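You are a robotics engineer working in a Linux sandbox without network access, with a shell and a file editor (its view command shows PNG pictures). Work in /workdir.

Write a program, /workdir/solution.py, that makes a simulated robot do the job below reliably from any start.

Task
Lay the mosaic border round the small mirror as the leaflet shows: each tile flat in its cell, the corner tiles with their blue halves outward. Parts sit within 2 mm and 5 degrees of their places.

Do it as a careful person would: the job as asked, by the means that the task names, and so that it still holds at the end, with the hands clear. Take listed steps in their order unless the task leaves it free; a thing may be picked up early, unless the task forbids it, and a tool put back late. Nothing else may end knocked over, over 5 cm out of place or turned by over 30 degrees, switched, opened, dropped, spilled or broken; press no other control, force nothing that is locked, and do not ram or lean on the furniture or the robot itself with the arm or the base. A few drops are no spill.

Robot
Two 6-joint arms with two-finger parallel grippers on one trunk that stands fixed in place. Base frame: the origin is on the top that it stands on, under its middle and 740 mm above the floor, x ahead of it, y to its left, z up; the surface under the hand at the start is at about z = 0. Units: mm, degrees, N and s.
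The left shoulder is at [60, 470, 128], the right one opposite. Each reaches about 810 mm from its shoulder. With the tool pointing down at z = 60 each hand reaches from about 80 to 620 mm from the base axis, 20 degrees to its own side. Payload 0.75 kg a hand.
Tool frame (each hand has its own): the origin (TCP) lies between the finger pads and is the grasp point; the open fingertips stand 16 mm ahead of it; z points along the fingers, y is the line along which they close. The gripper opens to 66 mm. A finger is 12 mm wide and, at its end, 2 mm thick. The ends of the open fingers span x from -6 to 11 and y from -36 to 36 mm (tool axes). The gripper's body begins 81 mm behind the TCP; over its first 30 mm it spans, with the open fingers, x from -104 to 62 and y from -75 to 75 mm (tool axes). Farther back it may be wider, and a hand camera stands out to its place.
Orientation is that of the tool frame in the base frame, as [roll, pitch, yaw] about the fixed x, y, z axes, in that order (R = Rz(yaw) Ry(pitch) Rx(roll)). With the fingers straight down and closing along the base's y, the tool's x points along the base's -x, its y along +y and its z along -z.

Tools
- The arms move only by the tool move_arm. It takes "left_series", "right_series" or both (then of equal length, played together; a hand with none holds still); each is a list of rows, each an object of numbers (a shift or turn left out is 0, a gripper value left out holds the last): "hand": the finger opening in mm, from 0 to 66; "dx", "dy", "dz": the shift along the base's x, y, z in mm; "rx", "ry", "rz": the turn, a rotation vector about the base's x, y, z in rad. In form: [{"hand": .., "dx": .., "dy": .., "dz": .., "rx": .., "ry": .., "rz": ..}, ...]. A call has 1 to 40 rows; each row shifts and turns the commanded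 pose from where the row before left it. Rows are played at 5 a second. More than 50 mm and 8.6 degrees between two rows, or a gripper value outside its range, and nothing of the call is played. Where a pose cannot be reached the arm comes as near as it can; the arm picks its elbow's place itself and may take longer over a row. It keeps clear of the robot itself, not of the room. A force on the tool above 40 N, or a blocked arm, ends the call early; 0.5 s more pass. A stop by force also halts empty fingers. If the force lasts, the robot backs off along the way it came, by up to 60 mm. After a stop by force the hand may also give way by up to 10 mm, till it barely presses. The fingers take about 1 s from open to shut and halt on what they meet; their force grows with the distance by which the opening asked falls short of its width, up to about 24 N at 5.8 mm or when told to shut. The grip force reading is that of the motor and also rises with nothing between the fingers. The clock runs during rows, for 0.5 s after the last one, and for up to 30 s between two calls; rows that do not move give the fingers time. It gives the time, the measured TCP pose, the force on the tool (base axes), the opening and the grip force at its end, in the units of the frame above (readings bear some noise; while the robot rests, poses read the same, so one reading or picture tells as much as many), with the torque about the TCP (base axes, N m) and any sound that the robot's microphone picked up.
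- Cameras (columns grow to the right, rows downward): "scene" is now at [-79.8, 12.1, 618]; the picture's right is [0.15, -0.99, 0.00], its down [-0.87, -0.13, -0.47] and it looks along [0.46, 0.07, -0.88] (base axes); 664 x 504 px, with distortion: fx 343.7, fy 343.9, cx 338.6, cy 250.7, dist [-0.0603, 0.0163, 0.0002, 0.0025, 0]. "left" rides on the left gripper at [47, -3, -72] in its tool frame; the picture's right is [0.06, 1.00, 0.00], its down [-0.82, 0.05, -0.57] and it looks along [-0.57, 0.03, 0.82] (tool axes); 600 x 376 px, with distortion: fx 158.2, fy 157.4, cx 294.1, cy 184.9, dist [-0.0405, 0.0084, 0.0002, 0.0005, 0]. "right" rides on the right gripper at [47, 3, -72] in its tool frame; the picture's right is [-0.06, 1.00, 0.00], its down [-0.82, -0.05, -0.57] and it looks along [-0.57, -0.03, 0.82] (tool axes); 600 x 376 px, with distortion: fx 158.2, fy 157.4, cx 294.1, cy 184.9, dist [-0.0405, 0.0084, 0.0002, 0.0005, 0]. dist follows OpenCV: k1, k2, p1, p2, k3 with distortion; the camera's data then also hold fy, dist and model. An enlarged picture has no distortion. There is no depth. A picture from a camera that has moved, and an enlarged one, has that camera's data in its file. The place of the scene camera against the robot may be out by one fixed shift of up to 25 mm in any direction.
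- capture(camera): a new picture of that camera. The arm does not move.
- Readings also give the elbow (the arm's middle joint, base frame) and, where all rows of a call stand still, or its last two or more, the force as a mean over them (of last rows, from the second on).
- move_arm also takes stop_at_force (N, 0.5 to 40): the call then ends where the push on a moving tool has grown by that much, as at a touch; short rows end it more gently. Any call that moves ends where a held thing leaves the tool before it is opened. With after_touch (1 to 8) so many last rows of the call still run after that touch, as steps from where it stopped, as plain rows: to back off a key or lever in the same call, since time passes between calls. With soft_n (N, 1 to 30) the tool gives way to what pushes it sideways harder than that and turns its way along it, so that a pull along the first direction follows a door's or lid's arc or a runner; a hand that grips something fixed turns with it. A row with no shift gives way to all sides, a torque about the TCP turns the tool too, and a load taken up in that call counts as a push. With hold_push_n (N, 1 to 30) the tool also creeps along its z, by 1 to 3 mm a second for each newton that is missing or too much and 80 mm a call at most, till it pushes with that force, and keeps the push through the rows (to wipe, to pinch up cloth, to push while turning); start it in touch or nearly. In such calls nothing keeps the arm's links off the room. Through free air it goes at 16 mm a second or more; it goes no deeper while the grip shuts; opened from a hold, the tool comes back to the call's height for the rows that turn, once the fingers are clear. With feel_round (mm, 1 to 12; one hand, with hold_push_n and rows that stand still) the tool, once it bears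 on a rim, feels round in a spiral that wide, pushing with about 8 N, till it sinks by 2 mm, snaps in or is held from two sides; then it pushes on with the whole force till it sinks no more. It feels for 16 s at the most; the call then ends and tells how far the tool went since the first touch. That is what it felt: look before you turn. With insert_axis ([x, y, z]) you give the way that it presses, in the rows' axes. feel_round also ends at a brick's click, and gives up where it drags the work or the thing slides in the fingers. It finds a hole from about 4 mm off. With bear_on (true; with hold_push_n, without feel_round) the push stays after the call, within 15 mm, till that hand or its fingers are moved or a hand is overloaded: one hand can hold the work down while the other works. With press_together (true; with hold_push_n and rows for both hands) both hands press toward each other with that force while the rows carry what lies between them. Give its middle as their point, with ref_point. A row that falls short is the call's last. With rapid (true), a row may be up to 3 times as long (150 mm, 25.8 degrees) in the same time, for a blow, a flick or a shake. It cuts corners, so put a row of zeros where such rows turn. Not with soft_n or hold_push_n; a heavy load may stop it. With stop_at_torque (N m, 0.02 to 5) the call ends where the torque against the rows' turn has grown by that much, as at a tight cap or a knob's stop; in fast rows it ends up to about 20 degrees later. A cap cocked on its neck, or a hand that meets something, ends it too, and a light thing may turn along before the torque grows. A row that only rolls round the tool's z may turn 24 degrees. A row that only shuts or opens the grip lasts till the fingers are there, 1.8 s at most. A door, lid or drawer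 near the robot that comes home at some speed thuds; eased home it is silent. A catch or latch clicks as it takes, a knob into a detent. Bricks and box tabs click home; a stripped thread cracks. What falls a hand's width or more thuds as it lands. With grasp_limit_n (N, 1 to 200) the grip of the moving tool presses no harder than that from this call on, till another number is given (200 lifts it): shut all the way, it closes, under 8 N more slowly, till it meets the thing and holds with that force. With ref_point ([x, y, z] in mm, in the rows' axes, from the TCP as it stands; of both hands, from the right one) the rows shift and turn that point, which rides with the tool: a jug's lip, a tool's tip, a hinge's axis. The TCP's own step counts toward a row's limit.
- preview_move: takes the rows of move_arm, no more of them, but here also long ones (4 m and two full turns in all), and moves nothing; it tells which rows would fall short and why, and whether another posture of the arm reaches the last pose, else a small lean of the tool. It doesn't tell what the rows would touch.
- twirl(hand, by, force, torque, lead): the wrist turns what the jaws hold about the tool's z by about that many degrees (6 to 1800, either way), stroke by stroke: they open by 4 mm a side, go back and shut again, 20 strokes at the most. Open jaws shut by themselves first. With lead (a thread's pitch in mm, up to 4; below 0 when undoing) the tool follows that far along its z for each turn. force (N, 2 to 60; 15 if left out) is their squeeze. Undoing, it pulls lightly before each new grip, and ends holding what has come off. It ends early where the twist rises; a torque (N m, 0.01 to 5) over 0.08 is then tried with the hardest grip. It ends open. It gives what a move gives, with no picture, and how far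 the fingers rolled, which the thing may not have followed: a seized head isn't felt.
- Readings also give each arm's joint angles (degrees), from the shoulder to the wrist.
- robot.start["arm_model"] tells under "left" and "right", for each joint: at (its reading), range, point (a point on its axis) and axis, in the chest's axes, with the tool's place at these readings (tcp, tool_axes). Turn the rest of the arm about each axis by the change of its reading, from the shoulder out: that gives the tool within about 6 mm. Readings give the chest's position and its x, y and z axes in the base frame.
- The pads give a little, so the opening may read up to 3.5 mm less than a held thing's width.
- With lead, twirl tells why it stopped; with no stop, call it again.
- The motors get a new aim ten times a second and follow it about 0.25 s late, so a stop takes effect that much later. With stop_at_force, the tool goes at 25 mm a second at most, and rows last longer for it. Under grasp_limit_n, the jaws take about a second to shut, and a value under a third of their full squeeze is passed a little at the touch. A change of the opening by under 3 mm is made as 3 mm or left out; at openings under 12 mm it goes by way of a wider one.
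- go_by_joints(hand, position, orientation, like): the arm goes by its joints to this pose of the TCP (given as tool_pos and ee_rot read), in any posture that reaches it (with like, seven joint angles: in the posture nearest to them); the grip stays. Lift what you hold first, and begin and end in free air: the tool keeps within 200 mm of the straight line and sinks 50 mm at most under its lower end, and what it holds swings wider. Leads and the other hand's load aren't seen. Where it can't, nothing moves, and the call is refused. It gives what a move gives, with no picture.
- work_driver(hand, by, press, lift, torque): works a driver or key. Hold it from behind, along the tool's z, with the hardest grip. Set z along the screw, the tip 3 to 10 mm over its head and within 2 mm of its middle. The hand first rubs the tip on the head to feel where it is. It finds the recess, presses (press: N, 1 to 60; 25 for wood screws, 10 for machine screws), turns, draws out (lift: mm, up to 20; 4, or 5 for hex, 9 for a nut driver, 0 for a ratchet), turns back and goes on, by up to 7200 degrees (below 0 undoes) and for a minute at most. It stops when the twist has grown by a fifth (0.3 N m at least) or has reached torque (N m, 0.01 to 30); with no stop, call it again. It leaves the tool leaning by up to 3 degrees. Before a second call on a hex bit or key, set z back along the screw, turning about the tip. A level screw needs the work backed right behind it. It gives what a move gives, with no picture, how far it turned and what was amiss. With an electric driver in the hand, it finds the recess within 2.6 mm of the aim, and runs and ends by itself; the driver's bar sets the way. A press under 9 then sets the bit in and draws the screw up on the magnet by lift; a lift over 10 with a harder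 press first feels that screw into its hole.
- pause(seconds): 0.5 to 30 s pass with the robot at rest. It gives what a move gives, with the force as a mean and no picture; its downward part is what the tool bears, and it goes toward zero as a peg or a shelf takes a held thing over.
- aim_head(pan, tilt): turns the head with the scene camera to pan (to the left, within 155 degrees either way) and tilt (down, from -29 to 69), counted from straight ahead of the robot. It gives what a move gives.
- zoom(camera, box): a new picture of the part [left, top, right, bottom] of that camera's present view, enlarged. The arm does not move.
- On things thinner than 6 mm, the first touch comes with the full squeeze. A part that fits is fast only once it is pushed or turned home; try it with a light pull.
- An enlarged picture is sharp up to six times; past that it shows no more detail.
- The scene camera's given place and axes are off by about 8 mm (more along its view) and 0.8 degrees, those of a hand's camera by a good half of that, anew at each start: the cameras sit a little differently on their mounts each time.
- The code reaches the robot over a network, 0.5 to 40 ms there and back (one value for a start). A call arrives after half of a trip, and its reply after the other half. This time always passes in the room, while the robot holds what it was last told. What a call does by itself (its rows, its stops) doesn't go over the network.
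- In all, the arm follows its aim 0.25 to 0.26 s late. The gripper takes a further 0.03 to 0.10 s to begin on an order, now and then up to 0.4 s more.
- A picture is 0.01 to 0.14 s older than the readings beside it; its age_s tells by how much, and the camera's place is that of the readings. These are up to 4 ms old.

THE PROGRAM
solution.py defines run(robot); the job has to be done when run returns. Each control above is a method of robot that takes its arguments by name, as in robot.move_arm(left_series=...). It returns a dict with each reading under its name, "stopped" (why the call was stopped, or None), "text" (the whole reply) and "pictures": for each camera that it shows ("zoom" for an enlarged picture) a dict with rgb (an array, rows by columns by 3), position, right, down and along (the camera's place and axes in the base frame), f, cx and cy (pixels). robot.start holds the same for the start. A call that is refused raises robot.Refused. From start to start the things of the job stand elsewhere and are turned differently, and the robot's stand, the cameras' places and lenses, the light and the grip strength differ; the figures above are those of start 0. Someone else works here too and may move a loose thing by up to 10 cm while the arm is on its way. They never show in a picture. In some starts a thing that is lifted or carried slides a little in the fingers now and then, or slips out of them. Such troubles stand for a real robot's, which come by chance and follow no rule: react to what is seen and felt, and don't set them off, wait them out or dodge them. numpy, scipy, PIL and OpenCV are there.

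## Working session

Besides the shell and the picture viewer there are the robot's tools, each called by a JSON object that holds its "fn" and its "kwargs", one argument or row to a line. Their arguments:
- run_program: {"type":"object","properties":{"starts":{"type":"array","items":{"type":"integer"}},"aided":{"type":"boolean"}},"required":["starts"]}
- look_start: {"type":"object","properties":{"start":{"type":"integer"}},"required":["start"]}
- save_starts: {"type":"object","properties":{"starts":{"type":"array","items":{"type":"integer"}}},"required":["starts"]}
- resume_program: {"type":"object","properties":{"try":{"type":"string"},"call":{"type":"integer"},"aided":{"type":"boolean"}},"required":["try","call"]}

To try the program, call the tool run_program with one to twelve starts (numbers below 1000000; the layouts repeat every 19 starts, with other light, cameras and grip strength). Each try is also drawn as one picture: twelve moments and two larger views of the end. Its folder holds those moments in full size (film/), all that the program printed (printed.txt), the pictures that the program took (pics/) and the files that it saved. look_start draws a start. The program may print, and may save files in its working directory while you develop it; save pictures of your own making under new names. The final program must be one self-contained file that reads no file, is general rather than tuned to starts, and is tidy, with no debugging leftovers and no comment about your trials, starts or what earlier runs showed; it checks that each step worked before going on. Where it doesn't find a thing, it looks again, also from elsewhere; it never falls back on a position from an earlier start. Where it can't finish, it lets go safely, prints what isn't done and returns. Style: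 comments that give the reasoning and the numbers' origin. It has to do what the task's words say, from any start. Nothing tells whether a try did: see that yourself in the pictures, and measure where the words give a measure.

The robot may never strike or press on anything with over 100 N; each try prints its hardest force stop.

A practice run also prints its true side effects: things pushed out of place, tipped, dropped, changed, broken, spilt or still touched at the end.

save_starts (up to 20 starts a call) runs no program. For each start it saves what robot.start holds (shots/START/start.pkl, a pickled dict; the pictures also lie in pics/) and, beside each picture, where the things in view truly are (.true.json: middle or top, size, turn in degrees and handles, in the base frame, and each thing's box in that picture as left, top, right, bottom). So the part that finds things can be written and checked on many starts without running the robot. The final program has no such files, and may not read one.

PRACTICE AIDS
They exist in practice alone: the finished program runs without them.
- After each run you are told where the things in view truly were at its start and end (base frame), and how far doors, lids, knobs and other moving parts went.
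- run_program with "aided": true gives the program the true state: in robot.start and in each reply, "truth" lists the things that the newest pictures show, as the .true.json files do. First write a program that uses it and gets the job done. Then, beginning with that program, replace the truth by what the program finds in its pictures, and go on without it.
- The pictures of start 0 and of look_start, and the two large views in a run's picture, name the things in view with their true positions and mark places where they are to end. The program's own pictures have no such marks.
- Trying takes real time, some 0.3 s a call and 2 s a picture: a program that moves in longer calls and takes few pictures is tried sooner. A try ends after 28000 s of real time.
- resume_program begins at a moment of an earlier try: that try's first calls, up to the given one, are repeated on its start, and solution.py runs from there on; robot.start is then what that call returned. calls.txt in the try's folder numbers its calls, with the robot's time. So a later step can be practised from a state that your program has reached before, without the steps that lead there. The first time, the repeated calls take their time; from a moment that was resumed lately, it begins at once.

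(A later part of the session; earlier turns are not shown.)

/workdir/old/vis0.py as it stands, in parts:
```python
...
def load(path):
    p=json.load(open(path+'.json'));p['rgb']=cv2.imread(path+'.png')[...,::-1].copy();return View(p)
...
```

```bash
cd /workdir && cat src/d_tile.py
```

```text
# ------------------------------------------------------------------------------------------------------------- Tiles

TILE = np.array([14.0, 14.0, 5.5])  # half sizes; a corner tile's blue half lies towards +x +y
CORNERS = TILE * np.array(list(product((-1, 1), repeat=3)))
BEVEL = 0.8  # the radius of a plain tile's edges


def colour_masks(rgb):
    """Teal, blue, yellow and colourless pixels, by the logarithms of red and blue against green.

    These ratios don't change with shade. The limits lie between the tiles' colours, the grey mat and the wood,
    which has u near -0.6 w. Yellow that glare has paled is told from wood by its brightness.
    """
    red, green, blue = np.log(np.moveaxis(rgb, -1, 0) + 4)
    u, w, lit = red - green, blue - green, rgb.max(-1) > 38
    return {"teal": lit & (u < -0.2) & (w < 0.08) & (w > -0.4),
            "blue": lit & (w > 0.2) & (u < 0.15),
            "yellow": lit & (w < -0.42) & (u < -0.4 * w) | (rgb[..., 1] > 170) & (w < -0.17) & (u < -0.28 * w),
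            "white": (abs(u - 0.02) < 0.14) & (w > -0.3) & (w <= 0.2)}


def blobs(view, low, high, z, step, known=(), margin=1.5, white=(80, 0.7)):
    """Outlines of the patches of tile colour and tile size, seen on the plane at z.

    The tiles known (kind, pose), grown by a margin, are left out wherever the picture has their colour.
    white gives the least blue that counts as white: as a level (the mat is 60), and as a share of the green.
    """
    rgb, valid, places = view.from_above(low, high, z, step)
    rgb = cv2.GaussianBlur(rgb, (0, 0), 0.7)
    masks = colour_masks(rgb)
    # White must also stand out from the ground, which is what is left when all things narrower than 48 mm are gone.
    wide = np.ones((int(48 / step) | 1,) * 2, np.uint8)
    ground = cv2.morphologyEx(cv2.GaussianBlur(rgb[..., 2], (0, 0), 2 / step), cv2.MORPH_OPEN, wide)
    masks["white"] &= rgb[..., 2] > np.maximum(1.35 * ground + 8, np.maximum(white[0], white[1] * rgb[..., 1]))
    eye = view.camera[:3, 3]
    for kind, frame in known:
        rays = apply(frame, CORNERS + margin * np.sign(CORNERS) * (1, 1, 0)) - eye
        shadow = np.int32(np.rint((eye[:2] + rays[:, :2] * (z - eye[2]) / rays[:, 2:] - low) / step))
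        covered = cv2.fillConvexPoly(np.zeros(valid.shape, np.uint8), cv2.convexHull(shadow), 1)
        for colour in {"white", "blue" if kind == "corner" else kind}:
            masks[colour] &= covered == 0
    small = np.ones((max(int(2.4 / step), 2) | 1,) * 2, np.uint8)
    edge = cv2.dilate((~valid).astype(np.uint8), np.ones((3, 3), np.uint8), borderValue=1) > 0
    found = []
    for kind in ("teal", "yellow", "blue"):
        # White goes with blue, as on a corner tile. On the others, glare may turn a part of the face bright white.
        mask = masks[kind] | masks["white"] & (kind == "blue" or rgb[..., 1] > 185)
        mask = cv2.morphologyEx((mask & valid).astype(np.uint8), cv2.MORPH_CLOSE, np.ones((3, 3), np.uint8))
        count, labels, stats, _ = cv2.connectedComponentsWithStats(cv2.morphologyEx(mask, cv2.MORPH_OPEN, small))
        for label in range(1, count):
            # A face has 784 mm2; a tile may be partly in shade, or show two of its sides too.
            if not 250 < stats[label, 4] * step ** 2 < 1900:
                continue
            part = labels == label
            outline = cv2.convexHull(places[part][:, :2].astype(np.float32))[:, 0]
            if (not edge[part].any() and max(cv2.minAreaRect(outline)[1]) < 54
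                    and (kind == "blue" or masks[kind][part].mean() > 0.1)):
                found.append(outline.astype(float))
    return found


def poses_for(view, outline, z, starts, free):
    """Move tile poses till their shadows from the camera on the plane at z match an outline.

    Outlines are compared by their extent in 24 directions. free scales the six ways in which a pose may move.
    """
    eye, angles = view.camera[:3, 3], np.arange(24) * np.pi / 12
    ways = np.c_[np.cos(angles), np.sin(angles)]
    wanted = ((outline - eye[:2]) @ ways.T).max(0)
    turns, places = np.array([s[:3, :3] for s in starts]), np.array([s[:3, 3] for s in starts])
    for _ in range(12):
        arms = np.einsum("nij,kj->nki", turns, CORNERS - 0.3 * np.sign(CORNERS))
        corners = arms + places[:, None] - eye
        scale = (z - eye[2]) / corners[..., 2]
        extent = scale[..., None] * (corners[..., :2] @ ways.T)
        pick = np.arange(len(starts))[:, None], extent.argmax(1)
        misfit = wanted - extent.max(1)
        pull = np.dstack([scale[pick][..., None] * ways, -extent.max(1) / corners[pick][..., 2]])
        pull = np.dstack([pull, np.cross(arms[pick], pull) / 14]) * free
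        step = np.linalg.solve(pull.transpose(0, 2, 1) @ pull + 0.05 * np.eye(6),
                               np.einsum("nkj,nk->nj", pull, misfit)[..., None])[..., 0] * free
        places = places + step[:, :3]
        turns = Rotation.from_rotvec(np.clip(step[:, 3:] / 14, -0.3, 0.3)).as_matrix() @ turns
    errors = np.sqrt((misfit ** 2).mean(1))
    return [(errors[n], upright(pose(places[n], turns[n]))) for n in errors.argsort()]


def upright(frame):
    """The same tile with its upper face as +z: a half turn about the diagonal keeps the blue half in place."""
    return frame if frame[2, 2] >= 0 else frame @ pose(turn=rot(np.pi * unit(X + Y)))


def tile_edges(eye, kind):
    """Points on the edges of a tile that an eye (tile frame) sees: place, direction, outward, weight."""
    # A corner tile has sharp edges, which look 0.1 mm farther in than rounded ones.
    (radius, inset), rows = (0.0, 0.1) if kind == "corner" else (BEVEL, 0.0), []
    facing = (abs(eye) - TILE) / np.linalg.norm(eye)
    for axis, j, k in ((0, 1, 2), (1, 0, 2), (2, 0, 1)):
        along, steps = np.eye(3)[axis], np.arange(-10.5, 11, 3) if axis < 2 else np.array([-1.7, 1.7])
        for sign_j, sign_k in product((-1, 1), repeat=2):
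            # A face counts as seen if it looks 0.8 mm wide or more.
            seen = [s * eye[a] > 0 and 2 * TILE[b] * facing[a] > 0.8 for a, b, s in ((j, k, sign_j), (k, j, sign_k))]
            if any(seen):
                slant = sign_j * np.eye(3)[j] + sign_k * np.eye(3)[k]
                core = slant * (TILE - radius - inset)
                outward = unit(np.cross(core - eye, along))
                outward *= np.sign(outward @ slant + 1e-9)
                place = core + radius * (unit(slant) if all(seen) else outward)
                # The upper face's edges are the clearest, but a rounded edge between two faces seen is blurred.
                weight = 0.35 if all(seen) and radius else 1.0 if axis < 2 and sign_k * eye[2] > 0 else 0.5
                rows += [np.r_[place + s * along, along, outward, weight] for s in steps]
    if kind == "corner" and facing[2] > 0.2:
        rows += [np.r_[s, -s, TILE[2] * np.sign(eye[2]), unit(X - Y), unit(X + Y), 1.0] for s in np.arange(-10, 11, 4)]
    return np.array(rows)


def steps_found(view, frame, edges, reach, top):
    """Where the colour changes across each edge (mm outward), and how much for its brightness.

    A neighbour's edge is only 3 mm off and may be the stronger one. So a wide search from a tile's upper face
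    (top tells which edges bound it) ends at the first clear change.
    """
    pixel = np.linalg.norm(apply(frame, edges[:, :3]), axis=1).mean() / view.f
    step = max(0.4 * pixel, reach / 25)
    offsets = np.arange(-int(reach / step) - 6, int(reach / step) + 7) * step
    colours = view.across(frame, edges[:, :3], edges[:, 3:6], edges[:, 6:9], offsets, 1.0)
    change = np.linalg.norm(gaussian_filter1d(colours, 2, axis=1, order=1), axis=2)[:, 5:-5] * 5
    change /= np.linalg.norm(colours, axis=2).mean(1, keepdims=True) + 60
    if reach > 1:
        first = first_peak(change, np.maximum(0.12, 0.2 * change.max(1, keepdims=True)))
        change = np.where(np.reshape(top, (-1, 1)), first, change)
    place, height = peak(change * (1 - 0.3 * (offsets[5:-5] / reach) ** 2), offsets[5:-5])
    return place, height, pixel


def fit_tile(view, frame, kind, reaches, doubt, expected=None, others=(), sunk=False):
    """Refine a tile's pose (base frame) on its edges, less those hidden by others or, if it is sunk, by its cell.

    Also gives how well the picture bears the edges out (0 to 1), and a score that grows with their number too.
    """
    eye, support = view.camera[:3, 3], []

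    def measure(seen, reach):
        world = view.camera @ seen
        edges = tile_edges(inv(seen)[:3, 3], kind)
        edges = edges[edges[:, 2] > (-3 if sunk else -np.inf)]
        edges = edges[view.shows(apply(seen, edges[:, :3]), False) & ~hidden(eye, apply(world, edges[:, :3]), others)]
        if len(edges) < 8:
            support[:] = [0.0, 0.0]
            return np.zeros((0, 10))
        place, height, pixel = steps_found(view, seen, edges, reach, edges[:, 2] > 4)
        # An edge counts in full from a change of a tenth in colour, and if it is within half a pixel of its place.
        good = np.clip(height / 0.1, 0, 1) * np.exp(-0.5 * (place / (0.15 + 0.4 * pixel)) ** 2)
        support[:] = [np.average(good, weights=edges[:, 9]), ((good - 0.3) * np.maximum(edges[:, 9], 0.5)).sum()]
        error = np.hypot(0.05, 0.25 * pixel) / edges[:, 9] * np.maximum(1, 0.12 / (height + 1e-6))
        return np.c_[edges[:, :6], edges[:, :3] + place[:, None] * edges[:, 6:9], error][height > 0.02]

    back = inv(view.camera)
    seen = fit_edges(back @ frame, measure, reaches, back @ (frame if expected is None else expected), doubt)[0]
    measure(seen, reaches[-1])
    return view.camera @ seen, *support


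def read_face(view, frame, expected=None):
    """The kind of a tile by the colours of its upper face, its pose with the blue half set right, and how sure.

    Glare turns any colour white, so a little colour speaks against a white tile, and the kind expected has a lead.
    """
    spots = np.array([(x, y, TILE[2]) for x in np.arange(-10.5, 11, 3) for y in np.arange(-10.5, 11, 3)])
    masks = colour_masks(view.sample(view.pixels(apply(inv(view.camera) @ frame, spots))[None])[0])
    options = [(masks[kind].mean(), kind, frame) for kind in ("teal", "yellow", "blue")]
    options.append((masks["white"].mean() - 1.5 * max(share for share, _, _ in options), "white", frame))
    for count in range(4):
        side = spots @ quarter(count)[:3, :3] @ (X + Y)
        halves = (masks["blue"][side > 2].mean() + masks["white"][side < -2].mean()) / 2
        options.append((halves - (masks["teal"] | masks["yellow"]).mean(), "corner", frame @ quarter(count)))
    sure, kind, frame = max(options, key=lambda option: option[0] + 0.2 * (option[1] == expected))
    return kind, frame, sure


def nearer(view, frame, rise):
    """A pose moved along the line of sight till it is higher by so much."""
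    ray = view.camera[:3, 3] - frame[:3, 3]
    return pose(ray * rise / ray[2]) @ frame


def see_tile(view, outline, z, expected, afloat):
    """The tile behind an outline, lying flat if its edges bear that out and else any way.

    afloat tells how far a pose is over the ground.
    Returns a score, how well its edges are borne out, how sure its kind is, the kind and the pose.
    """
    centre = np.r_[(outline.max(0) + outline.min(0)) / 2, z]
    level = [flat(*centre, yaw) for yaw in (0, 30, 60)]
    leaning = [pose(centre, rot(np.radians(tilt) * flat(0, 0, 0, way)[:3, 0]) @ start[:3, :3])
               for tilt in (25, 65) for way in range(0, 360, 60) for start in level]
    lying = poses_for(view, outline, z, level, np.array([1, 1, 1, 0, 0, 1]))[0][1]
    # Each guess comes with how far it may move in height (mm) and in tilt (degrees).
    guesses = [(lying, 8, 0.7), (nearer(view, lying, -afloat(lying)), 0.5, 0.7)]
    for _, frame in poses_for(view, outline, z, leaning, np.ones(6)):
        if len(guesses) < 8 and all(frame[:3, 2] @ other[:3, 2] < 0.99 for other, _, _ in guesses):
            guesses.append((frame, 8, 15))
    results = []
    for frame, depth, slack in guesses:
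        kind, frame, _ = read_face(view, frame, expected)
        frame, borne, score = fit_tile(view, frame, kind, (2.5, 1.5, 0.8), (5, 5, depth, slack, slack, 15))
        kind, frame, sure = read_face(view, frame, expected)
        # The mat's edge, the board and other tiles are 10 mm high or more: a tile that leans on one leans far.
        odd = 0 if slack < 1 else 2 if tilt_of(frame) > 14 else 7
        # A dark side is lost against the mat; the pose that then fits best would be sunk in the mat or afloat.
        odd += 2 * max(abs(afloat(frame) + 1) - 3.5, 0)
        results.append((score + 10 * sure - odd, borne, sure, kind, frame))
    return max(results, key=lambda result: result[0])


def find_tile(view, frame, kind, known=(), afloat=lambda frame: 0):
    """The tile that lies within 22 mm of a pose, as see_tile gives it; None if there is none.

    A white half in shade is as dark as the mat, and the sheen on mat or table is as pale as a white half.
    So other limits for white are tried till the fit is a good one.
    """
    place, found, tried = frame[:3, 3], [], []
    for white in ((80, 0.7), (100, 0.85), (60, 0.85), (125, 0.85), (80, 0.85), (160, 0.85)):
        for outline in blobs(view, place[:2] - 55, place[:2] + 55, place[2] + 2, 0.4, known, white=white):
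            span = np.r_[outline.min(0), outline.max(0)]
            if abs(outline.mean(0) - place[:2]).max() < 30 and all(abs(span - other).max() > 1 for other in tried):
                tried.append(span)
                found.append(see_tile(view, outline, place[2] + 2, kind, afloat))
        found = [fit for fit in found if fit[1] > 0.55 and fit[2] > 0.5 and abs(fit[4][:3, 3] - place).max() < 22]
        if any(fit[1] > 0.85 for fit in found):
            break
    return max(found, key=lambda fit: fit[0], default=None)
```

```bash
cd /workdir && cat src/y_drop.py src/x_log.py t59.py t9.py t32.py plot.py lib.py ed.py build.sh sm.sh
```

```text
# dev only: forced drops while carrying
import random
_follow=Arm.follow
_job=[None];_drops=[0];_init=Job.__init__
def _ji(self,robot): _init(self,robot);_job[0]=self;random.seed(int(robot.start['left_tool_pos'][0]*10))
Job.__init__=_ji
def _f(self,path,grip=None,touch=False):
    job=_job[0]
    if job.holding() and job.gripped is not None and len(path)>=7 and _drops[0]<6 and random.random()<0.1+0.03*len(job.laid):
        _drops[0]+=1;k=random.choice([len(path)-4,len(path)-4,random.randrange(2,len(path)-3)])
        _follow(self,path[:k]);_follow(self,path[k:k+2],36);self.grip(0)
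        log('DROPPED at',self.here()[:3,3],'over rim %.0f'%job.over_rim(self.here()[:3,3]),'laid',len(job.laid),'call',len(self.robot.log));self.lost=True
        raise Trouble('the held thing left the tool')
    return _follow(self,path,grip,touch)
Arm.follow=_f


import pickle, traceback
np.set_printoptions(precision=2,suppress=True,linewidth=200)
_dbg=open('dbg.txt','w')
def log(*a): print(*a,file=_dbg,flush=True)
class Spy:
    """dev only: records every call"""
    def __init__(s,robot):
        s._r=robot; s.start=robot.start; s.Refused=robot.Refused; s.log=[]; s.truth={}
        s._rec('start',{},robot.start)
        s.log[0]['cams']={k:{a:b for a,b in p.items() if a!='rgb'} for k,p in robot.start['pictures'].items()}
    def _rec(s,name,kw,r):
        d={a:b for a,b in r.items() if a not in('text','pictures')}
        d['tag']=name; d['kw']=kw; d['n']=len(s.log); s.log.append(d)
        if name=='zoom': d['hand']=kw['camera']; d['box']=kw['box']; d['kind']=''
        if r.get('truth'): s.truth=r['truth']
        if r.get('stopped') or 'out of reach' in r['text'] or 'leant' in r['text'] or 'short' in r['text'] or 'thud' in r['text']: log('ROBOT SAYS',d['n'],r.get('stopped'),'|',r['text'][-200:].replace('\n',' / ') if not r.get('stopped') else '')
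    def __getattr__(s,name):
        def f(**kw):
            r=getattr(s._r,name)(**kw); s._rec(name,kw,r); return r
        return f
    def near(s,frame):
        T=[t for t in s.truth if 'tile' in t['name']]
        if not T: return ''
        t=min(T,key=lambda t:np.linalg.norm(np.array(t['centre'][:2])-frame[:2,3])); return 'TRUE %s d %.0f tilt %s z %s'%(t['name'].split()[0],np.linalg.norm(np.array(t['centre'][:2])-frame[:2,3]),t['tilt'],t['foot_top_z'])
    def mark(s,**k): s.log[-1].update(k)
    def save(s): pickle.dump(s.log,open('log.pkl','wb'))
_run=run
def run(robot):
    robot=Spy(robot)
    try: _run(robot)
    except Exception: log(traceback.format_exc()); raise
    finally: robot.save()
from t9 import *
ims=[]
for run,lo,p in (('025_start1902',191,(246,119)),('025_start57',284,(372,125)),('025_start57',416,(414,182)),('025_start61',571,None),('025_start65',287,(346,-100)),('025_start65',988,(198,138))):
    rb,arms=setup(run)
    if p is None:
        D=[d for d in rb.Z if d['n']>599 and d['kind']=='tile'][:3]
    else: D=[d for d in rb.Z if d['n']>lo and d['kind']=='tile' and np.linalg.norm(d['frame'][:2,3]-p)<35][:3]
    if len(D)<3: D+=[d for d in rb.Z if d['n']>lo and d['kind'] in('survey','find')][:3-len(D)]
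    for d in D:
        v=view(d,arms[d['hand']]);im=bgr(v);cv2.putText(im,'%s %d %s'%(run[9:],d['n'],d['kind']),(5,20),0,.7,(0,0,255),2);ims.append(cv2.resize(im,(480,302)))
grid(ims,3)
from lib import *
import sys
def setup(run):
    rb=Rb(run);arms={n:Arm(rb,n) for n in('left','right')}
    cal=[d for d in rb.L if 'cal' in d][0]['cal']
    for n,a in arms.items(): a.errors,a.mount,a.balance=cal[n]
    return rb,arms
def drawb(v,board,im,s=1):
    T=inv(v.camera)@board
    for e,col in((RIBS,(255,0,255)),(rim_points(inv(T)[:3,3]),(0,255,0))):
        for a in v.pixels(apply(T,e[:,:3])):
            if abs(a).max()<2000: cv2.circle(im,tuple(int(x) for x in ((a+.5)*s-.5)*16),20,col,-1,cv2.LINE_AA,4)
if __name__=='__main__':
    ims=[]
    for run in sys.argv[1:]:
        rb,arms=setup(run)
        for d in rb.Z:
            if d['kind']!='laid':continue
            v=view(d,arms[d['hand']]);laid=list(d['laid'].values());home=d['home']
            b,sp,ag,tr=fit_board(v,d['board'],(4,2,1,.8),(3,3,2,.5,.5,1.5),laid,[d['board']@home])
            fr,borne,_=fit_tile(v,b@home,d['tkind'],(2,1,.6),(1,1,1.5,3,3,3),others=[b@f for _,f in laid])
            f=inv(b)@fr
            print(d['n'],d['cell'],d['tkind'],'board',gap(d['board'],b)[:3],ag,tr,'sd',np.sqrt(np.diag(inv(home)[:3,:3]@sp[:3,:3]@home[:3,:3])),'tile',f[:3,3]-home[:3,3],np.degrees(rotvec(f[:3,:3]@home[:3,:3].T)),'%.2f'%borne)
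            im=bgr(v);draw(v,fr,d['tkind'],im);drawb(v,b,im);cv2.putText(im,str(d['n']),(5,20),0,.6,(255,255,255));ims.append(im)
    grid(ims[:12],3)
from t9 import *
def job_at(run,n=None):
    rb=Rb(run);job=Job(rb);rb.mark=lambda **k:0;rb.near=lambda f:''
    cal=[d for d in rb.L if 'cal' in d][0]['cal']
    for a in job.arms: a.errors,a.mount,a.balance=cal[a.name]
    d=[d for d in rb.Z if 'laid' in d and d.get('board') is not None and (n is None or d['n']<=n)][-1]
    job.board=job.plane=d['board'];job.laid=d['laid'];job.working=job.arms[d['hand']=='right']
    return rb,job
if __name__=='__main__':
    rb,job=job_at('017_start18')
    print(job.board[:3,3],job.open_cells('blue'))
    for cell in ((0,2),(0,3)):
      for a in job.arms:
        for count in range(4):
            t=[job.board@seat(cell)@quarter(count)@hold(0,p) for p in range(-40,41,10)]
            print(cell,a.name,count,'yaw %.0f'%yaw_of(t[4]@DOWN),np.array([a.room(a.solve(x)) for x in t]).round(1),np.array([job.effort(a,x) for x in t]).round(1))
import numpy as np, cv2
COL=[(200,80,0),(0,120,255),(0,160,0),(0,0,220),(160,0,160),(90,90,90),(160,160,0),(0,0,0)]
def panel(series,w=520,h=330,title='',lines=True):
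    im=np.full((h,w,3),255,np.uint8)
    S=[(np.arange(len(s)),np.asarray(s,float)) if not isinstance(s,tuple) else (np.asarray(s[0],float),np.asarray(s[1],float)) for s in series]
    xs=np.concatenate([s[0] for s in S]);ys=np.concatenate([s[1] for s in S])
    x0,x1,y0,y1=np.nanmin(xs),np.nanmax(xs),np.nanmin(ys),np.nanmax(ys)
    if y1==y0:y1+=1
    if x1==x0:x1+=1
    X=lambda x:(50+(x-x0)/(x1-x0)*(w-60)).astype(int); Y=lambda y:(h-20-(y-y0)/(y1-y0)*(h-40)).astype(int)
    for v in np.linspace(y0,y1,5):
        y=int(Y(np.array(v)));cv2.line(im,(50,y),(w-10,y),(225,225,225));cv2.putText(im,'%.4g'%v,(0,y+4),0,0.38,(0,0,0))
    for v in np.linspace(x0,x1,5):
        x=int(X(np.array(v)));cv2.line(im,(x,20),(x,h-20),(225,225,225));cv2.putText(im,'%.4g'%v,(x-20,h-5),0,0.38,(0,0,0))
    for k,(x,y) in enumerate(S):
        ok=np.isfinite(y);p=np.c_[X(x[ok]),Y(y[ok])].astype(np.int32)
        if lines:cv2.polylines(im,[p],False,COL[k%8],1,cv2.LINE_AA)
        for a in p:cv2.circle(im,tuple(int(v) for v in a),2,COL[k%8],-1)
    cv2.putText(im,title,(60,14),0,0.5,(0,0,0))
    return im
def grid(ps,cols,out='/tmp/a.png'):
    h=max(p.shape[0] for p in ps);w=max(p.shape[1] for p in ps)
    W=np.zeros((h*((len(ps)+cols-1)//cols),w*min(cols,len(ps)),3),np.uint8)
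    for j,p in enumerate(ps): W[h*(j//cols):h*(j//cols)+p.shape[0],w*(j%cols):w*(j%cols)+p.shape[1]]=p
    cv2.imwrite(out,W)
import glob as _g
exec(''.join(open(f).read() for f in sorted(_g.glob('/workdir/src/[a-w]_*.py'))))
from dat import *
log=print
from plot import panel,grid
np.set_printoptions(precision=2,suppress=True,linewidth=220)
class Rb:
    def __init__(s,run):
        s.L,s.Z=loadlog(run);s.start=dict(s.L[0])
        n=int(run.split('start')[1].split('_')[0])
        s.start.setdefault('pictures',None)
        s.start['pictures']=s.L[0].get('cams') or pickle.load(open(f'/workdir/shots/{n}/start.pkl','rb'))['pictures']
def view(d,arm):
    arm.read(d['read']);return View(pic(d),arm)
def draw(v,frame,kind,im,col=(0,0,255),s=1):
    T=inv(v.camera)@frame;e=tile_edges(inv(T)[:3,3],kind)
    for a,b in zip(v.pixels(apply(T,e[:,:3]-e[:,3:6]*.6)),v.pixels(apply(T,e[:,:3]+e[:,3:6]*.6))):
        cv2.line(im,tuple(int(x) for x in ((a+.5)*s-.5)*16),tuple(int(x) for x in ((b+.5)*s-.5)*16),col,1,cv2.LINE_AA,4)
def bgr(v,s=1): return cv2.resize(v.rgb.clip(0,255).astype(np.uint8)[...,::-1].copy(),None,fx=s,fy=s,interpolation=cv2.INTER_CUBIC)
class Ed:
    def __init__(s,p): s.p='/workdir/src/'+p; s.s=open(s.p).read()
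    def sub(s,a,b):
        assert s.s.count(a)==1,(s.s.count(a),a)
        s.s=s.s.replace(a,b)
    def between(s,a,b,new):
        assert s.s.count(a)==1,(s.s.count(a),a)
        i=s.s.index(a); j=s.s.index(b,i); s.s=s.s[:i]+new+s.s[j:]
    def __enter__(s): return s
    def __exit__(s,t,v,tb):
        if t is None: open(s.p,'w').write(s.s)
#!/bin/bash
cd /workdir
if [ "$1" = final ]; then cat src/[a-w]_*.py | grep -v '#dbg$' > solution.py; else cat src/[a-x]_*.py > solution.py; fi
python3 -m py_compile solution.py && wc -l solution.py
#!/bin/bash
# summary of runs: ./sm.sh 015
for d in runs/$1_start*; do
echo "== $d  $(tail -1 $d/printed.txt)  lays $(grep -c '^  lay' $d/dbg.txt) downs $(grep -c '   down' $d/dbg.txt) setdowns $(grep -c 'set down' $d/dbg.txt) checks $(grep -c '   check' $d/dbg.txt) perched $(grep -c PERCHED $d/dbg.txt)"
grep -nE "TROUBLE|ROBOT SAYS|PERCHED|Traceback|Error" $d/dbg.txt | cut -c1-200
grep -n "   LAID" $d/dbg.txt | grep TRUE | grep -v "tilt 0 z \[22.0, 33.0\]" | head -${2:-3}
done
```

```bash
cd /workdir && cat src/a_geo.py | sed -n 1,108p; sed -n 95,261p src/b_arm.py
```

```text
"""Lay the mosaic border round the small mirror, in the leaflet's pattern and order.

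A cell leaves its tile 0.75 mm of play, while the arms' readings are off by millimetres and degrees. So the work is
guided by enlarged pictures from the hand cameras:

1. Pictures of the fingertips, and of the board from many sides, tell each arm's joint errors and its camera's place.
2. A survey lists the loose tiles. Each is looked at again from near by before it is taken, as it may have been moved.
   One that leans, or that can't be laid from any grasp that reaches it, is set down flat and taken anew.
3. Over the cell, one picture shows both the held tile and the cell's ribs. The wrist corrects till they match, and
   the shoulder lowers the tile.
4. Two more pictures tell whether the tile is seated; if it isn't, it is laid again. At the end all are looked over.

Lengths are in mm and angles in degrees, but rotation vectors are in radians. A pose or frame is a 4 x 4 matrix.
The hand's sizes are from the robot's description. Sizes and colours of tiles, board and mat are measured in
enlarged pictures.
"""
from itertools import cycle, product

import cv2
import numpy as np
from scipy.ndimage import gaussian_filter1d
from scipy.optimize import least_squares
from scipy.spatial.transform import Rotation

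X, Y, Z = np.eye(3)


class Trouble(Exception):
    """A step has failed in a way that the caller may try again."""


# ---------------------------------------------------------------------------------------------------------- Geometry


def rot(vector):
    """Rotation matrix of a rotation vector in radians."""
    return cv2.Rodrigues(np.asarray(vector, float))[0]


def rotvec(matrix):
    return Rotation.from_matrix(matrix[:3, :3]).as_rotvec()


def pose(place=(0, 0, 0), turn=np.eye(3)):
    frame = np.eye(4)
    frame[:3, :3], frame[:3, 3] = turn, place
    return frame


def flat(x, y, z, yaw=0.0):
    """A level frame, turned by yaw degrees."""
    return pose((x, y, z), rot(Z * np.radians(yaw)))


def quarter(count):
    return flat(0, 0, 0, 90 * count)


def nudge(step):
    """The frame of a small shift (mm) and turn (rad)."""
    return pose(step[:3], rot(step[3:6]))


def raised(frame, z):
    """The same frame, lifted to z if it is lower."""
    return pose(Z * max(z - frame[2, 3], 0)) @ frame


def inv(frame):
    return pose(-frame[:3, :3].T @ frame[:3, 3], frame[:3, :3].T)


def apply(frame, points):
    return np.asarray(points, float) @ frame[:3, :3].T + frame[:3, 3]


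def gap(a, b):
    """Shift and turn that lead from frame a to frame b, in a's axes."""
    between = inv(a) @ b
    return np.r_[between[:3, 3], rotvec(between)]


def offset(a, b):
    """Shift and turn that lead from frame a to frame b, in the axes in which both are given."""
    return np.r_[b[:3, 3] - a[:3, 3], rotvec(b[:3, :3] @ a[:3, :3].T)]


def unit(vectors):
    return vectors / np.maximum(np.linalg.norm(vectors, axis=-1, keepdims=True), 1e-9)


def meeting(rays):
    """The point nearest to some rays, each given by two points."""
    across = [np.cross(np.eye(3), unit(end - start)) for start, end in rays]
    sides = [matrix @ ray[0] for matrix, ray in zip(across, rays)]
    return np.linalg.lstsq(np.vstack(across), np.concatenate(sides), rcond=None)[0]


def yaw_of(frame):
    return np.degrees(np.arctan2(frame[1, 0] - frame[0, 1], frame[0, 0] + frame[1, 1]))


def tilt_of(frame):
    return np.degrees(np.arccos(np.clip(abs(frame[2, 2]), 0, 1)))


def wrap(angle, period=360.0):
    return (angle + period / 2) % period - period / 2
        if q is None:
            return -99.0
        frame, _, points = self.chain(q + self.bent(q))
        body, shoulder = apply(frame, BODY), apply(inv(frame), self.shoulder)
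        # The wall beside the table is some 70 mm outside the shoulder, where the elbow would meet it.
        wall = 45 - self.side * (points[2, 1] - self.shoulder[1])
        # The robot's own body, roughly as preview_move tells it: the trunk, and the shoulder in a cone round the hand.
        trunk = np.linalg.norm(body[:, :2], axis=1).min() - 50
        own = 0.4 * (np.hypot(*shoulder[:2]) - 140 + 0.25 * max(shoulder[2], -200))
        # The leaflet stands behind the mat, 490 mm out or more, and leans back by 34 degrees.
        leaflet = (490 + 0.68 * body[:, 2] - body[:, 0]).min()
        tiles = body[:, 2].min() - 45  # laid tiles reach up to 33 mm
        # The wrist stays 6 degrees inside its ranges, and elbow and wrist well off straight, where they get unsteady.
        return min(120 - q[4], 169 - abs(q[5]), 60 - abs(q[3]), q[2] - 26, q[4] - 20,
                   min(wall, trunk, own, leaflet, tiles) / 4)

    def can_pass(self, frames):
        """Whether the robot itself finds the way through these poses clear: near its body, room is only a guide."""
        stations = [self.solve(frame) for frame in frames]
        if min(map(self.room, stations)) < -3:
            return False
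        path = [self.aim] + [self.fk(q) for q in self.line(self.q, stations[0])[:-1:3] + stations]
        rows = [as_row(offset(a, b)) for a, b in zip(path, path[1:])]
        return "fall short" not in self.robot.preview_move(**{self.name + "_series": rows})["text"]

    def read(self, reply):
        name = self.name
        self.pose = pose(reply[name + "_tool_pos"],
                         Rotation.from_euler("xyz", reply[name + "_ee_rot"], degrees=True).as_matrix())
        # The joints are read to 0.1 degree, which is 0.8 mm at the tool; the pose tells them more finely.
        rough = np.array(reply[name + "_joint angles"], float)[self.JOINTS]
        fine = self.ik(self.pose, rough)
        self.q = rough if fine is None else fine
        self.opening, self.push = reply[name + "_opening"], reply[name + "_ft_force"][2]

    def here(self):
        return self.tool(self.q)

    def look(self, box):
        return View(self.robot.zoom(camera=self.name, box=box)["pictures"]["zoom"], self)

    def band(self, q):
        """Middle and half width of each joint's dead band: its reading less its aim, as it is swept to and fro.

        The shoulder's grows with the reach, as its load does.
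        """
        reach = np.linalg.norm((self.chain(q)[2][4] - self.shoulder)[:2])
        return (np.array([0, 0.003 * reach, 0.35, 0, 0.03, 0]),
                np.array([0.15, 0.25 + 0.002 * reach, 0.3, 0.05, 0.08, 0.1]))

    def anchor(self, q):
        """Go to these angles by an absolute move in free air, after which the commanded pose is known."""
        goal = self.fk(q)
        self.read(self.robot.go_by_joints(
            hand=self.name, position=goal[:3, 3].tolist(), like=np.insert(q, 2, 0).tolist(),
            orientation=Rotation.from_matrix(goal[:3, :3]).as_euler("xyz", degrees=True).tolist()))
        self.aim, self.lost = goal, False

    def follow(self, path, grip=None, touch=False):
        """Play a list of joint angles, leading each joint by its dead band on the side that it moves to.

        With touch the move may end on something, and the lead is then taken off so that it doesn't press.
        """
        aims, before, way = [], self.q, np.zeros(6)
        for q in path:
            # The arm is over a row late. Where the shoulder or the elbow turns back, it needs time to arrive first.
            if (way * (q - before) < -0.02)[1:3].any():
                aims += [aims[-1]] * 2
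            way = np.where(abs(q - before) > 0.02, np.sign(q - before), way)
            middle, half = self.band(q)
            aims.append(q - middle + way * half)
            before = q
        if len(path) == 1:
            # A very short step sticks and then jumps; a shake of the shoulder's aim within its band loosens it.
            aims.insert(0, aims[0] - np.eye(6)[1] * 0.5 * (way[1] or 1))
        if touch:
            aims += [aims[-1], aims[-1], aims[-1] - np.eye(6)[1] * half[1]]
        rows = []
        for aim in map(self.fk, aims):
            step = offset(self.aim, aim)
            parts = int(max(np.linalg.norm(step[:3]) / 49.5, np.linalg.norm(step[3:]) / 0.149)) + 1  # a row's limits
            rows += [as_row(step / parts) for _ in range(parts)]
            self.aim = aim
        if grip is not None:
            rows[0]["hand"] = float(grip)
        q0 = self.q
        for first in range(0, len(rows), 40):
            reply = self.robot.move_arm(**{self.name + "_series": rows[first:first + 40]})
            self.read(reply)
            self.robot.mark(hand=self.name, goal=q, q=self.q, q0=q0, free=not touch, rows=len(rows)) #dbg
            if reply["stopped"]:
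                break
        if reply["stopped"] or abs(self.q - q).max() > 8 or np.linalg.norm(gap(self.pose, self.fk(q))[:3]) > 30:
            # Either way the robot has made the measured pose the commanded one.
            self.aim, self.lost = self.fk(self.q - self.band(self.q)[0] / 2), True
            raise Trouble(reply["stopped"] or "the arm fell short")
        if not touch:
            # The commanded pose drifts. Most of a single miss is chance, so only a share is allowed for.
            self.aim = self.fk(aims[-1] + 0.4 * np.clip(self.q - q, -1, 1))
        # Friction alone reads as up to 6 N upward. Much more, with the hand low and not rising, is a real push.
        if self.push > 15 and self.pose[2, 3] < 75 and self.pose[2, 3] < self.fk(q0)[2, 3] + 5:
            raise Trouble("something is under the hand")

    def grip(self, opening):
        """Open or shut the fingers while the arm stands still."""
        self.read(self.robot.move_arm(**{self.name + "_series": [{"hand": float(opening)}]}))

    def line(self, start, goal):
        """Joint angles along a straight line of the tool, at most 40 mm and 8 degrees apart."""
        a, b, change = self.fk(start)[:3, 3], self.fk(goal)[:3, 3], goal - start
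        swing = abs(change[5] - change[0]) + abs(change[3]) + abs(change[[1, 2, 4]].sum())
        count = int(max(np.linalg.norm(b - a) / 40, swing / 8)) + 1
        path = []
        for share in np.arange(1, count) / count:
            seed = start + share * change
            q = self.ik(pose(a + share * (b - a), self.fk(seed)[:3, :3]), seed)
            path.append(q if self.room(q) > -1 else seed)
        return path + [goal]

    def lifted(self, q, z):
        """Angles that put the tool over the same place, at z or higher. At full reach the shoulder alone lifts."""
        up = self.solve(raised(self.tool(q), z), q)
        return up if self.room(up) > -3 else self.lowered(min(self.tool(q)[2, 3] - z, 0), q)

    def go(self, stations, grip=None):
        """Go in straight lines through a list of joint angles, slowing down before the last."""
        path, goal = [self.q], stations[-1]
        for station in stations:
            path += self.line(path[-1], station)
        path = [q for before, q in zip(path, path[1:]) if abs(q - before).max() > 0.05] or [goal]
        last = ([self.q] + path)[-2]
        self.follow(path[:-1] + [goal + (last - goal) * 0.3, goal], grip)

    def rise(self, z):
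        self.go([self.lifted(self.q, z)])

    def travel(self, frame, height=None, grip=None):
        """Take the tool to a pose: straight, or with the TCP at least at that height on the way across."""
        goal = self.solve(frame, None if height else self.q)
        if self.room(goal) < -3:
            raise Trouble("a place is out of reach")
        self.go([self.lifted(self.q, height), self.lifted(goal, height), goal] if height else [goal], grip)

    def miss(self, frame):
        """How far (mm) the tool is from a pose; a turn counts by what it moves a point 40 mm out."""
        return np.linalg.norm(gap(self.here(), frame) * [1, 1, 1, 40, 40, 40])

    def settle(self, frame, within):
        """Go straight to a pose, and correct by the readings till the tool is within so many mm of it."""
        self.travel(frame)
        for _ in range(4):
            if self.miss(frame) < within:
                return
            self.follow([self.solve(frame, self.q)])

    def step(self, q, point, joints, axes, change):
        """Angles that shift a point of the tool or turn it along the given axes (0 to 5), by the given joints alone."""
        frame, jac = self.jacobian(q + self.bent(q))
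        jac[:3] += np.cross(jac[3:], point - frame[:3, 3], axis=0)
        q = q.copy()
        q[joints] += np.linalg.solve(jac[np.ix_(axes, joints)], np.asarray(change)[axes])
        return q

    def lowered(self, depth, q=None):
        """Angles that lower the tool by the shoulder alone: with the other joints at rest it strays least."""
        q = self.q if q is None else q
        return self.step(q, self.tool(q)[:3, 3], [1], [2], Z * -depth)
```

```bash
cd /workdir && cp -r src old/src_025 && ./build.sh final && cp solution.py old/final_025.py && for r in 025_start1902 025_start57 025_start61 025_start65; do echo == $r; grep -nE "DROPPED" runs/$r/dbg.txt; python3 - <<E
import pickle
L=pickle.load(open('runs/$r/log.pkl','rb'))
seen=set()
for d in L:
    for t in d.get('truth') or []:
        if 'tile' in t['name'] and t['tilt']>40:
            k=(t['name'],round(t['centre'][0]/5),round(t['centre'][1]/5))
            if k not in seen: seen.add(k);print(d['n'],{a:b for a,b in t.items() if a in('name','centre','tilt','turn','foot_top_z','size')})
E
done 2>&1 | cut -c1-200 | head -70; python3 t59.py
```

```text
1740 solution.py
== 025_start1902
126:DROPPED at [232.69  91.8   77.1 ] over rim 11 laid 3 call 191
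0 {'name': 'blue mosaic tile', 'centre': [209.0, 331.0, 13.0], 'size': [28.0, 28.0, 11.0], 'tilt': 45, 'foot_top_z': [0.0, 27.0]}
189 {'name': 'two-colour corner tile', 'centre': [246.0, 119.0, 24.0], 'size': [28.0, 28.0, 11.0], 'tilt': 90, 'foot_top_z': [10.0, 38.0]}
== 025_start57
180:DROPPED at [368.19  72.55  76.72] over rim -19 laid 4 call 284
275:DROPPED at [383.68 121.14  77.64] over rim 27 laid 6 call 416
0 {'name': 'two-colour corner tile', 'centre': [210.0, 333.0, 13.0], 'size': [28.0, 28.0, 11.0], 'tilt': 44, 'foot_top_z': [0.0, 27.0]}
282 {'name': 'teal mosaic tile', 'centre': [372.0, 125.0, 16.0], 'size': [28.0, 28.0, 11.0], 'tilt': 180, 'foot_top_z': [10.0, 21.0]}
414 {'name': 'teal mosaic tile', 'centre': [414.0, 182.0, 16.0], 'size': [28.0, 28.0, 11.0], 'tilt': 180, 'foot_top_z': [10.0, 21.0]}
== 025_start61
310:DROPPED at [271.82  90.17  77.42] over rim -19 laid 7 call 421
405:DROPPED at [273.44  66.77  78.38] over rim -22 laid 7 call 564
430:DROPPED at [190.88  32.55  50.38] over rim 61 laid 7 call 599
== 025_start65
151:DROPPED at [176.02  91.94  74.85] over rim 14 laid 3 call 216
203:DROPPED at [338.64 -62.27  76.75] over rim -19 laid 4 call 287
231:DROPPED at [ 167.66 -182.44   51.22] over rim 93 laid 4 call 334
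477:DROPPED at [ 341.54 -116.67   78.24] over rim 32 laid 7 call 726
572:DROPPED at [334.9   50.35  75.93] over rim -20 laid 9 call 844
681:DROPPED at [205.02  57.84  76.98] over rim -22 laid 12 call 988
285 {'name': 'teal mosaic tile', 'centre': [346.0, -100.0, 24.0], 'size': [28.0, 28.0, 11.0], 'tilt': 90, 'foot_top_z': [10.0, 38.0]}
723 {'name': 'teal mosaic tile', 'centre': [345.0, -110.0, 69.0], 'size': [28.0, 28.0, 11.0], 'tilt': 99, 'foot_top_z': [54.0, 84.0]}
986 {'name': 'blue mosaic tile', 'centre': [198.0, 138.0, 19.0], 'size': [28.0, 28.0, 11.0], 'tilt': 86, 'foot_top_z': [0.0, 37.0]}
987 {'name': 'blue mosaic tile', 'centre': [198.0, 137.0, 18.0], 'size': [28.0, 28.0, 11.0], 'tilt': 90, 'foot_top_z': [0.0, 37.0]}
```

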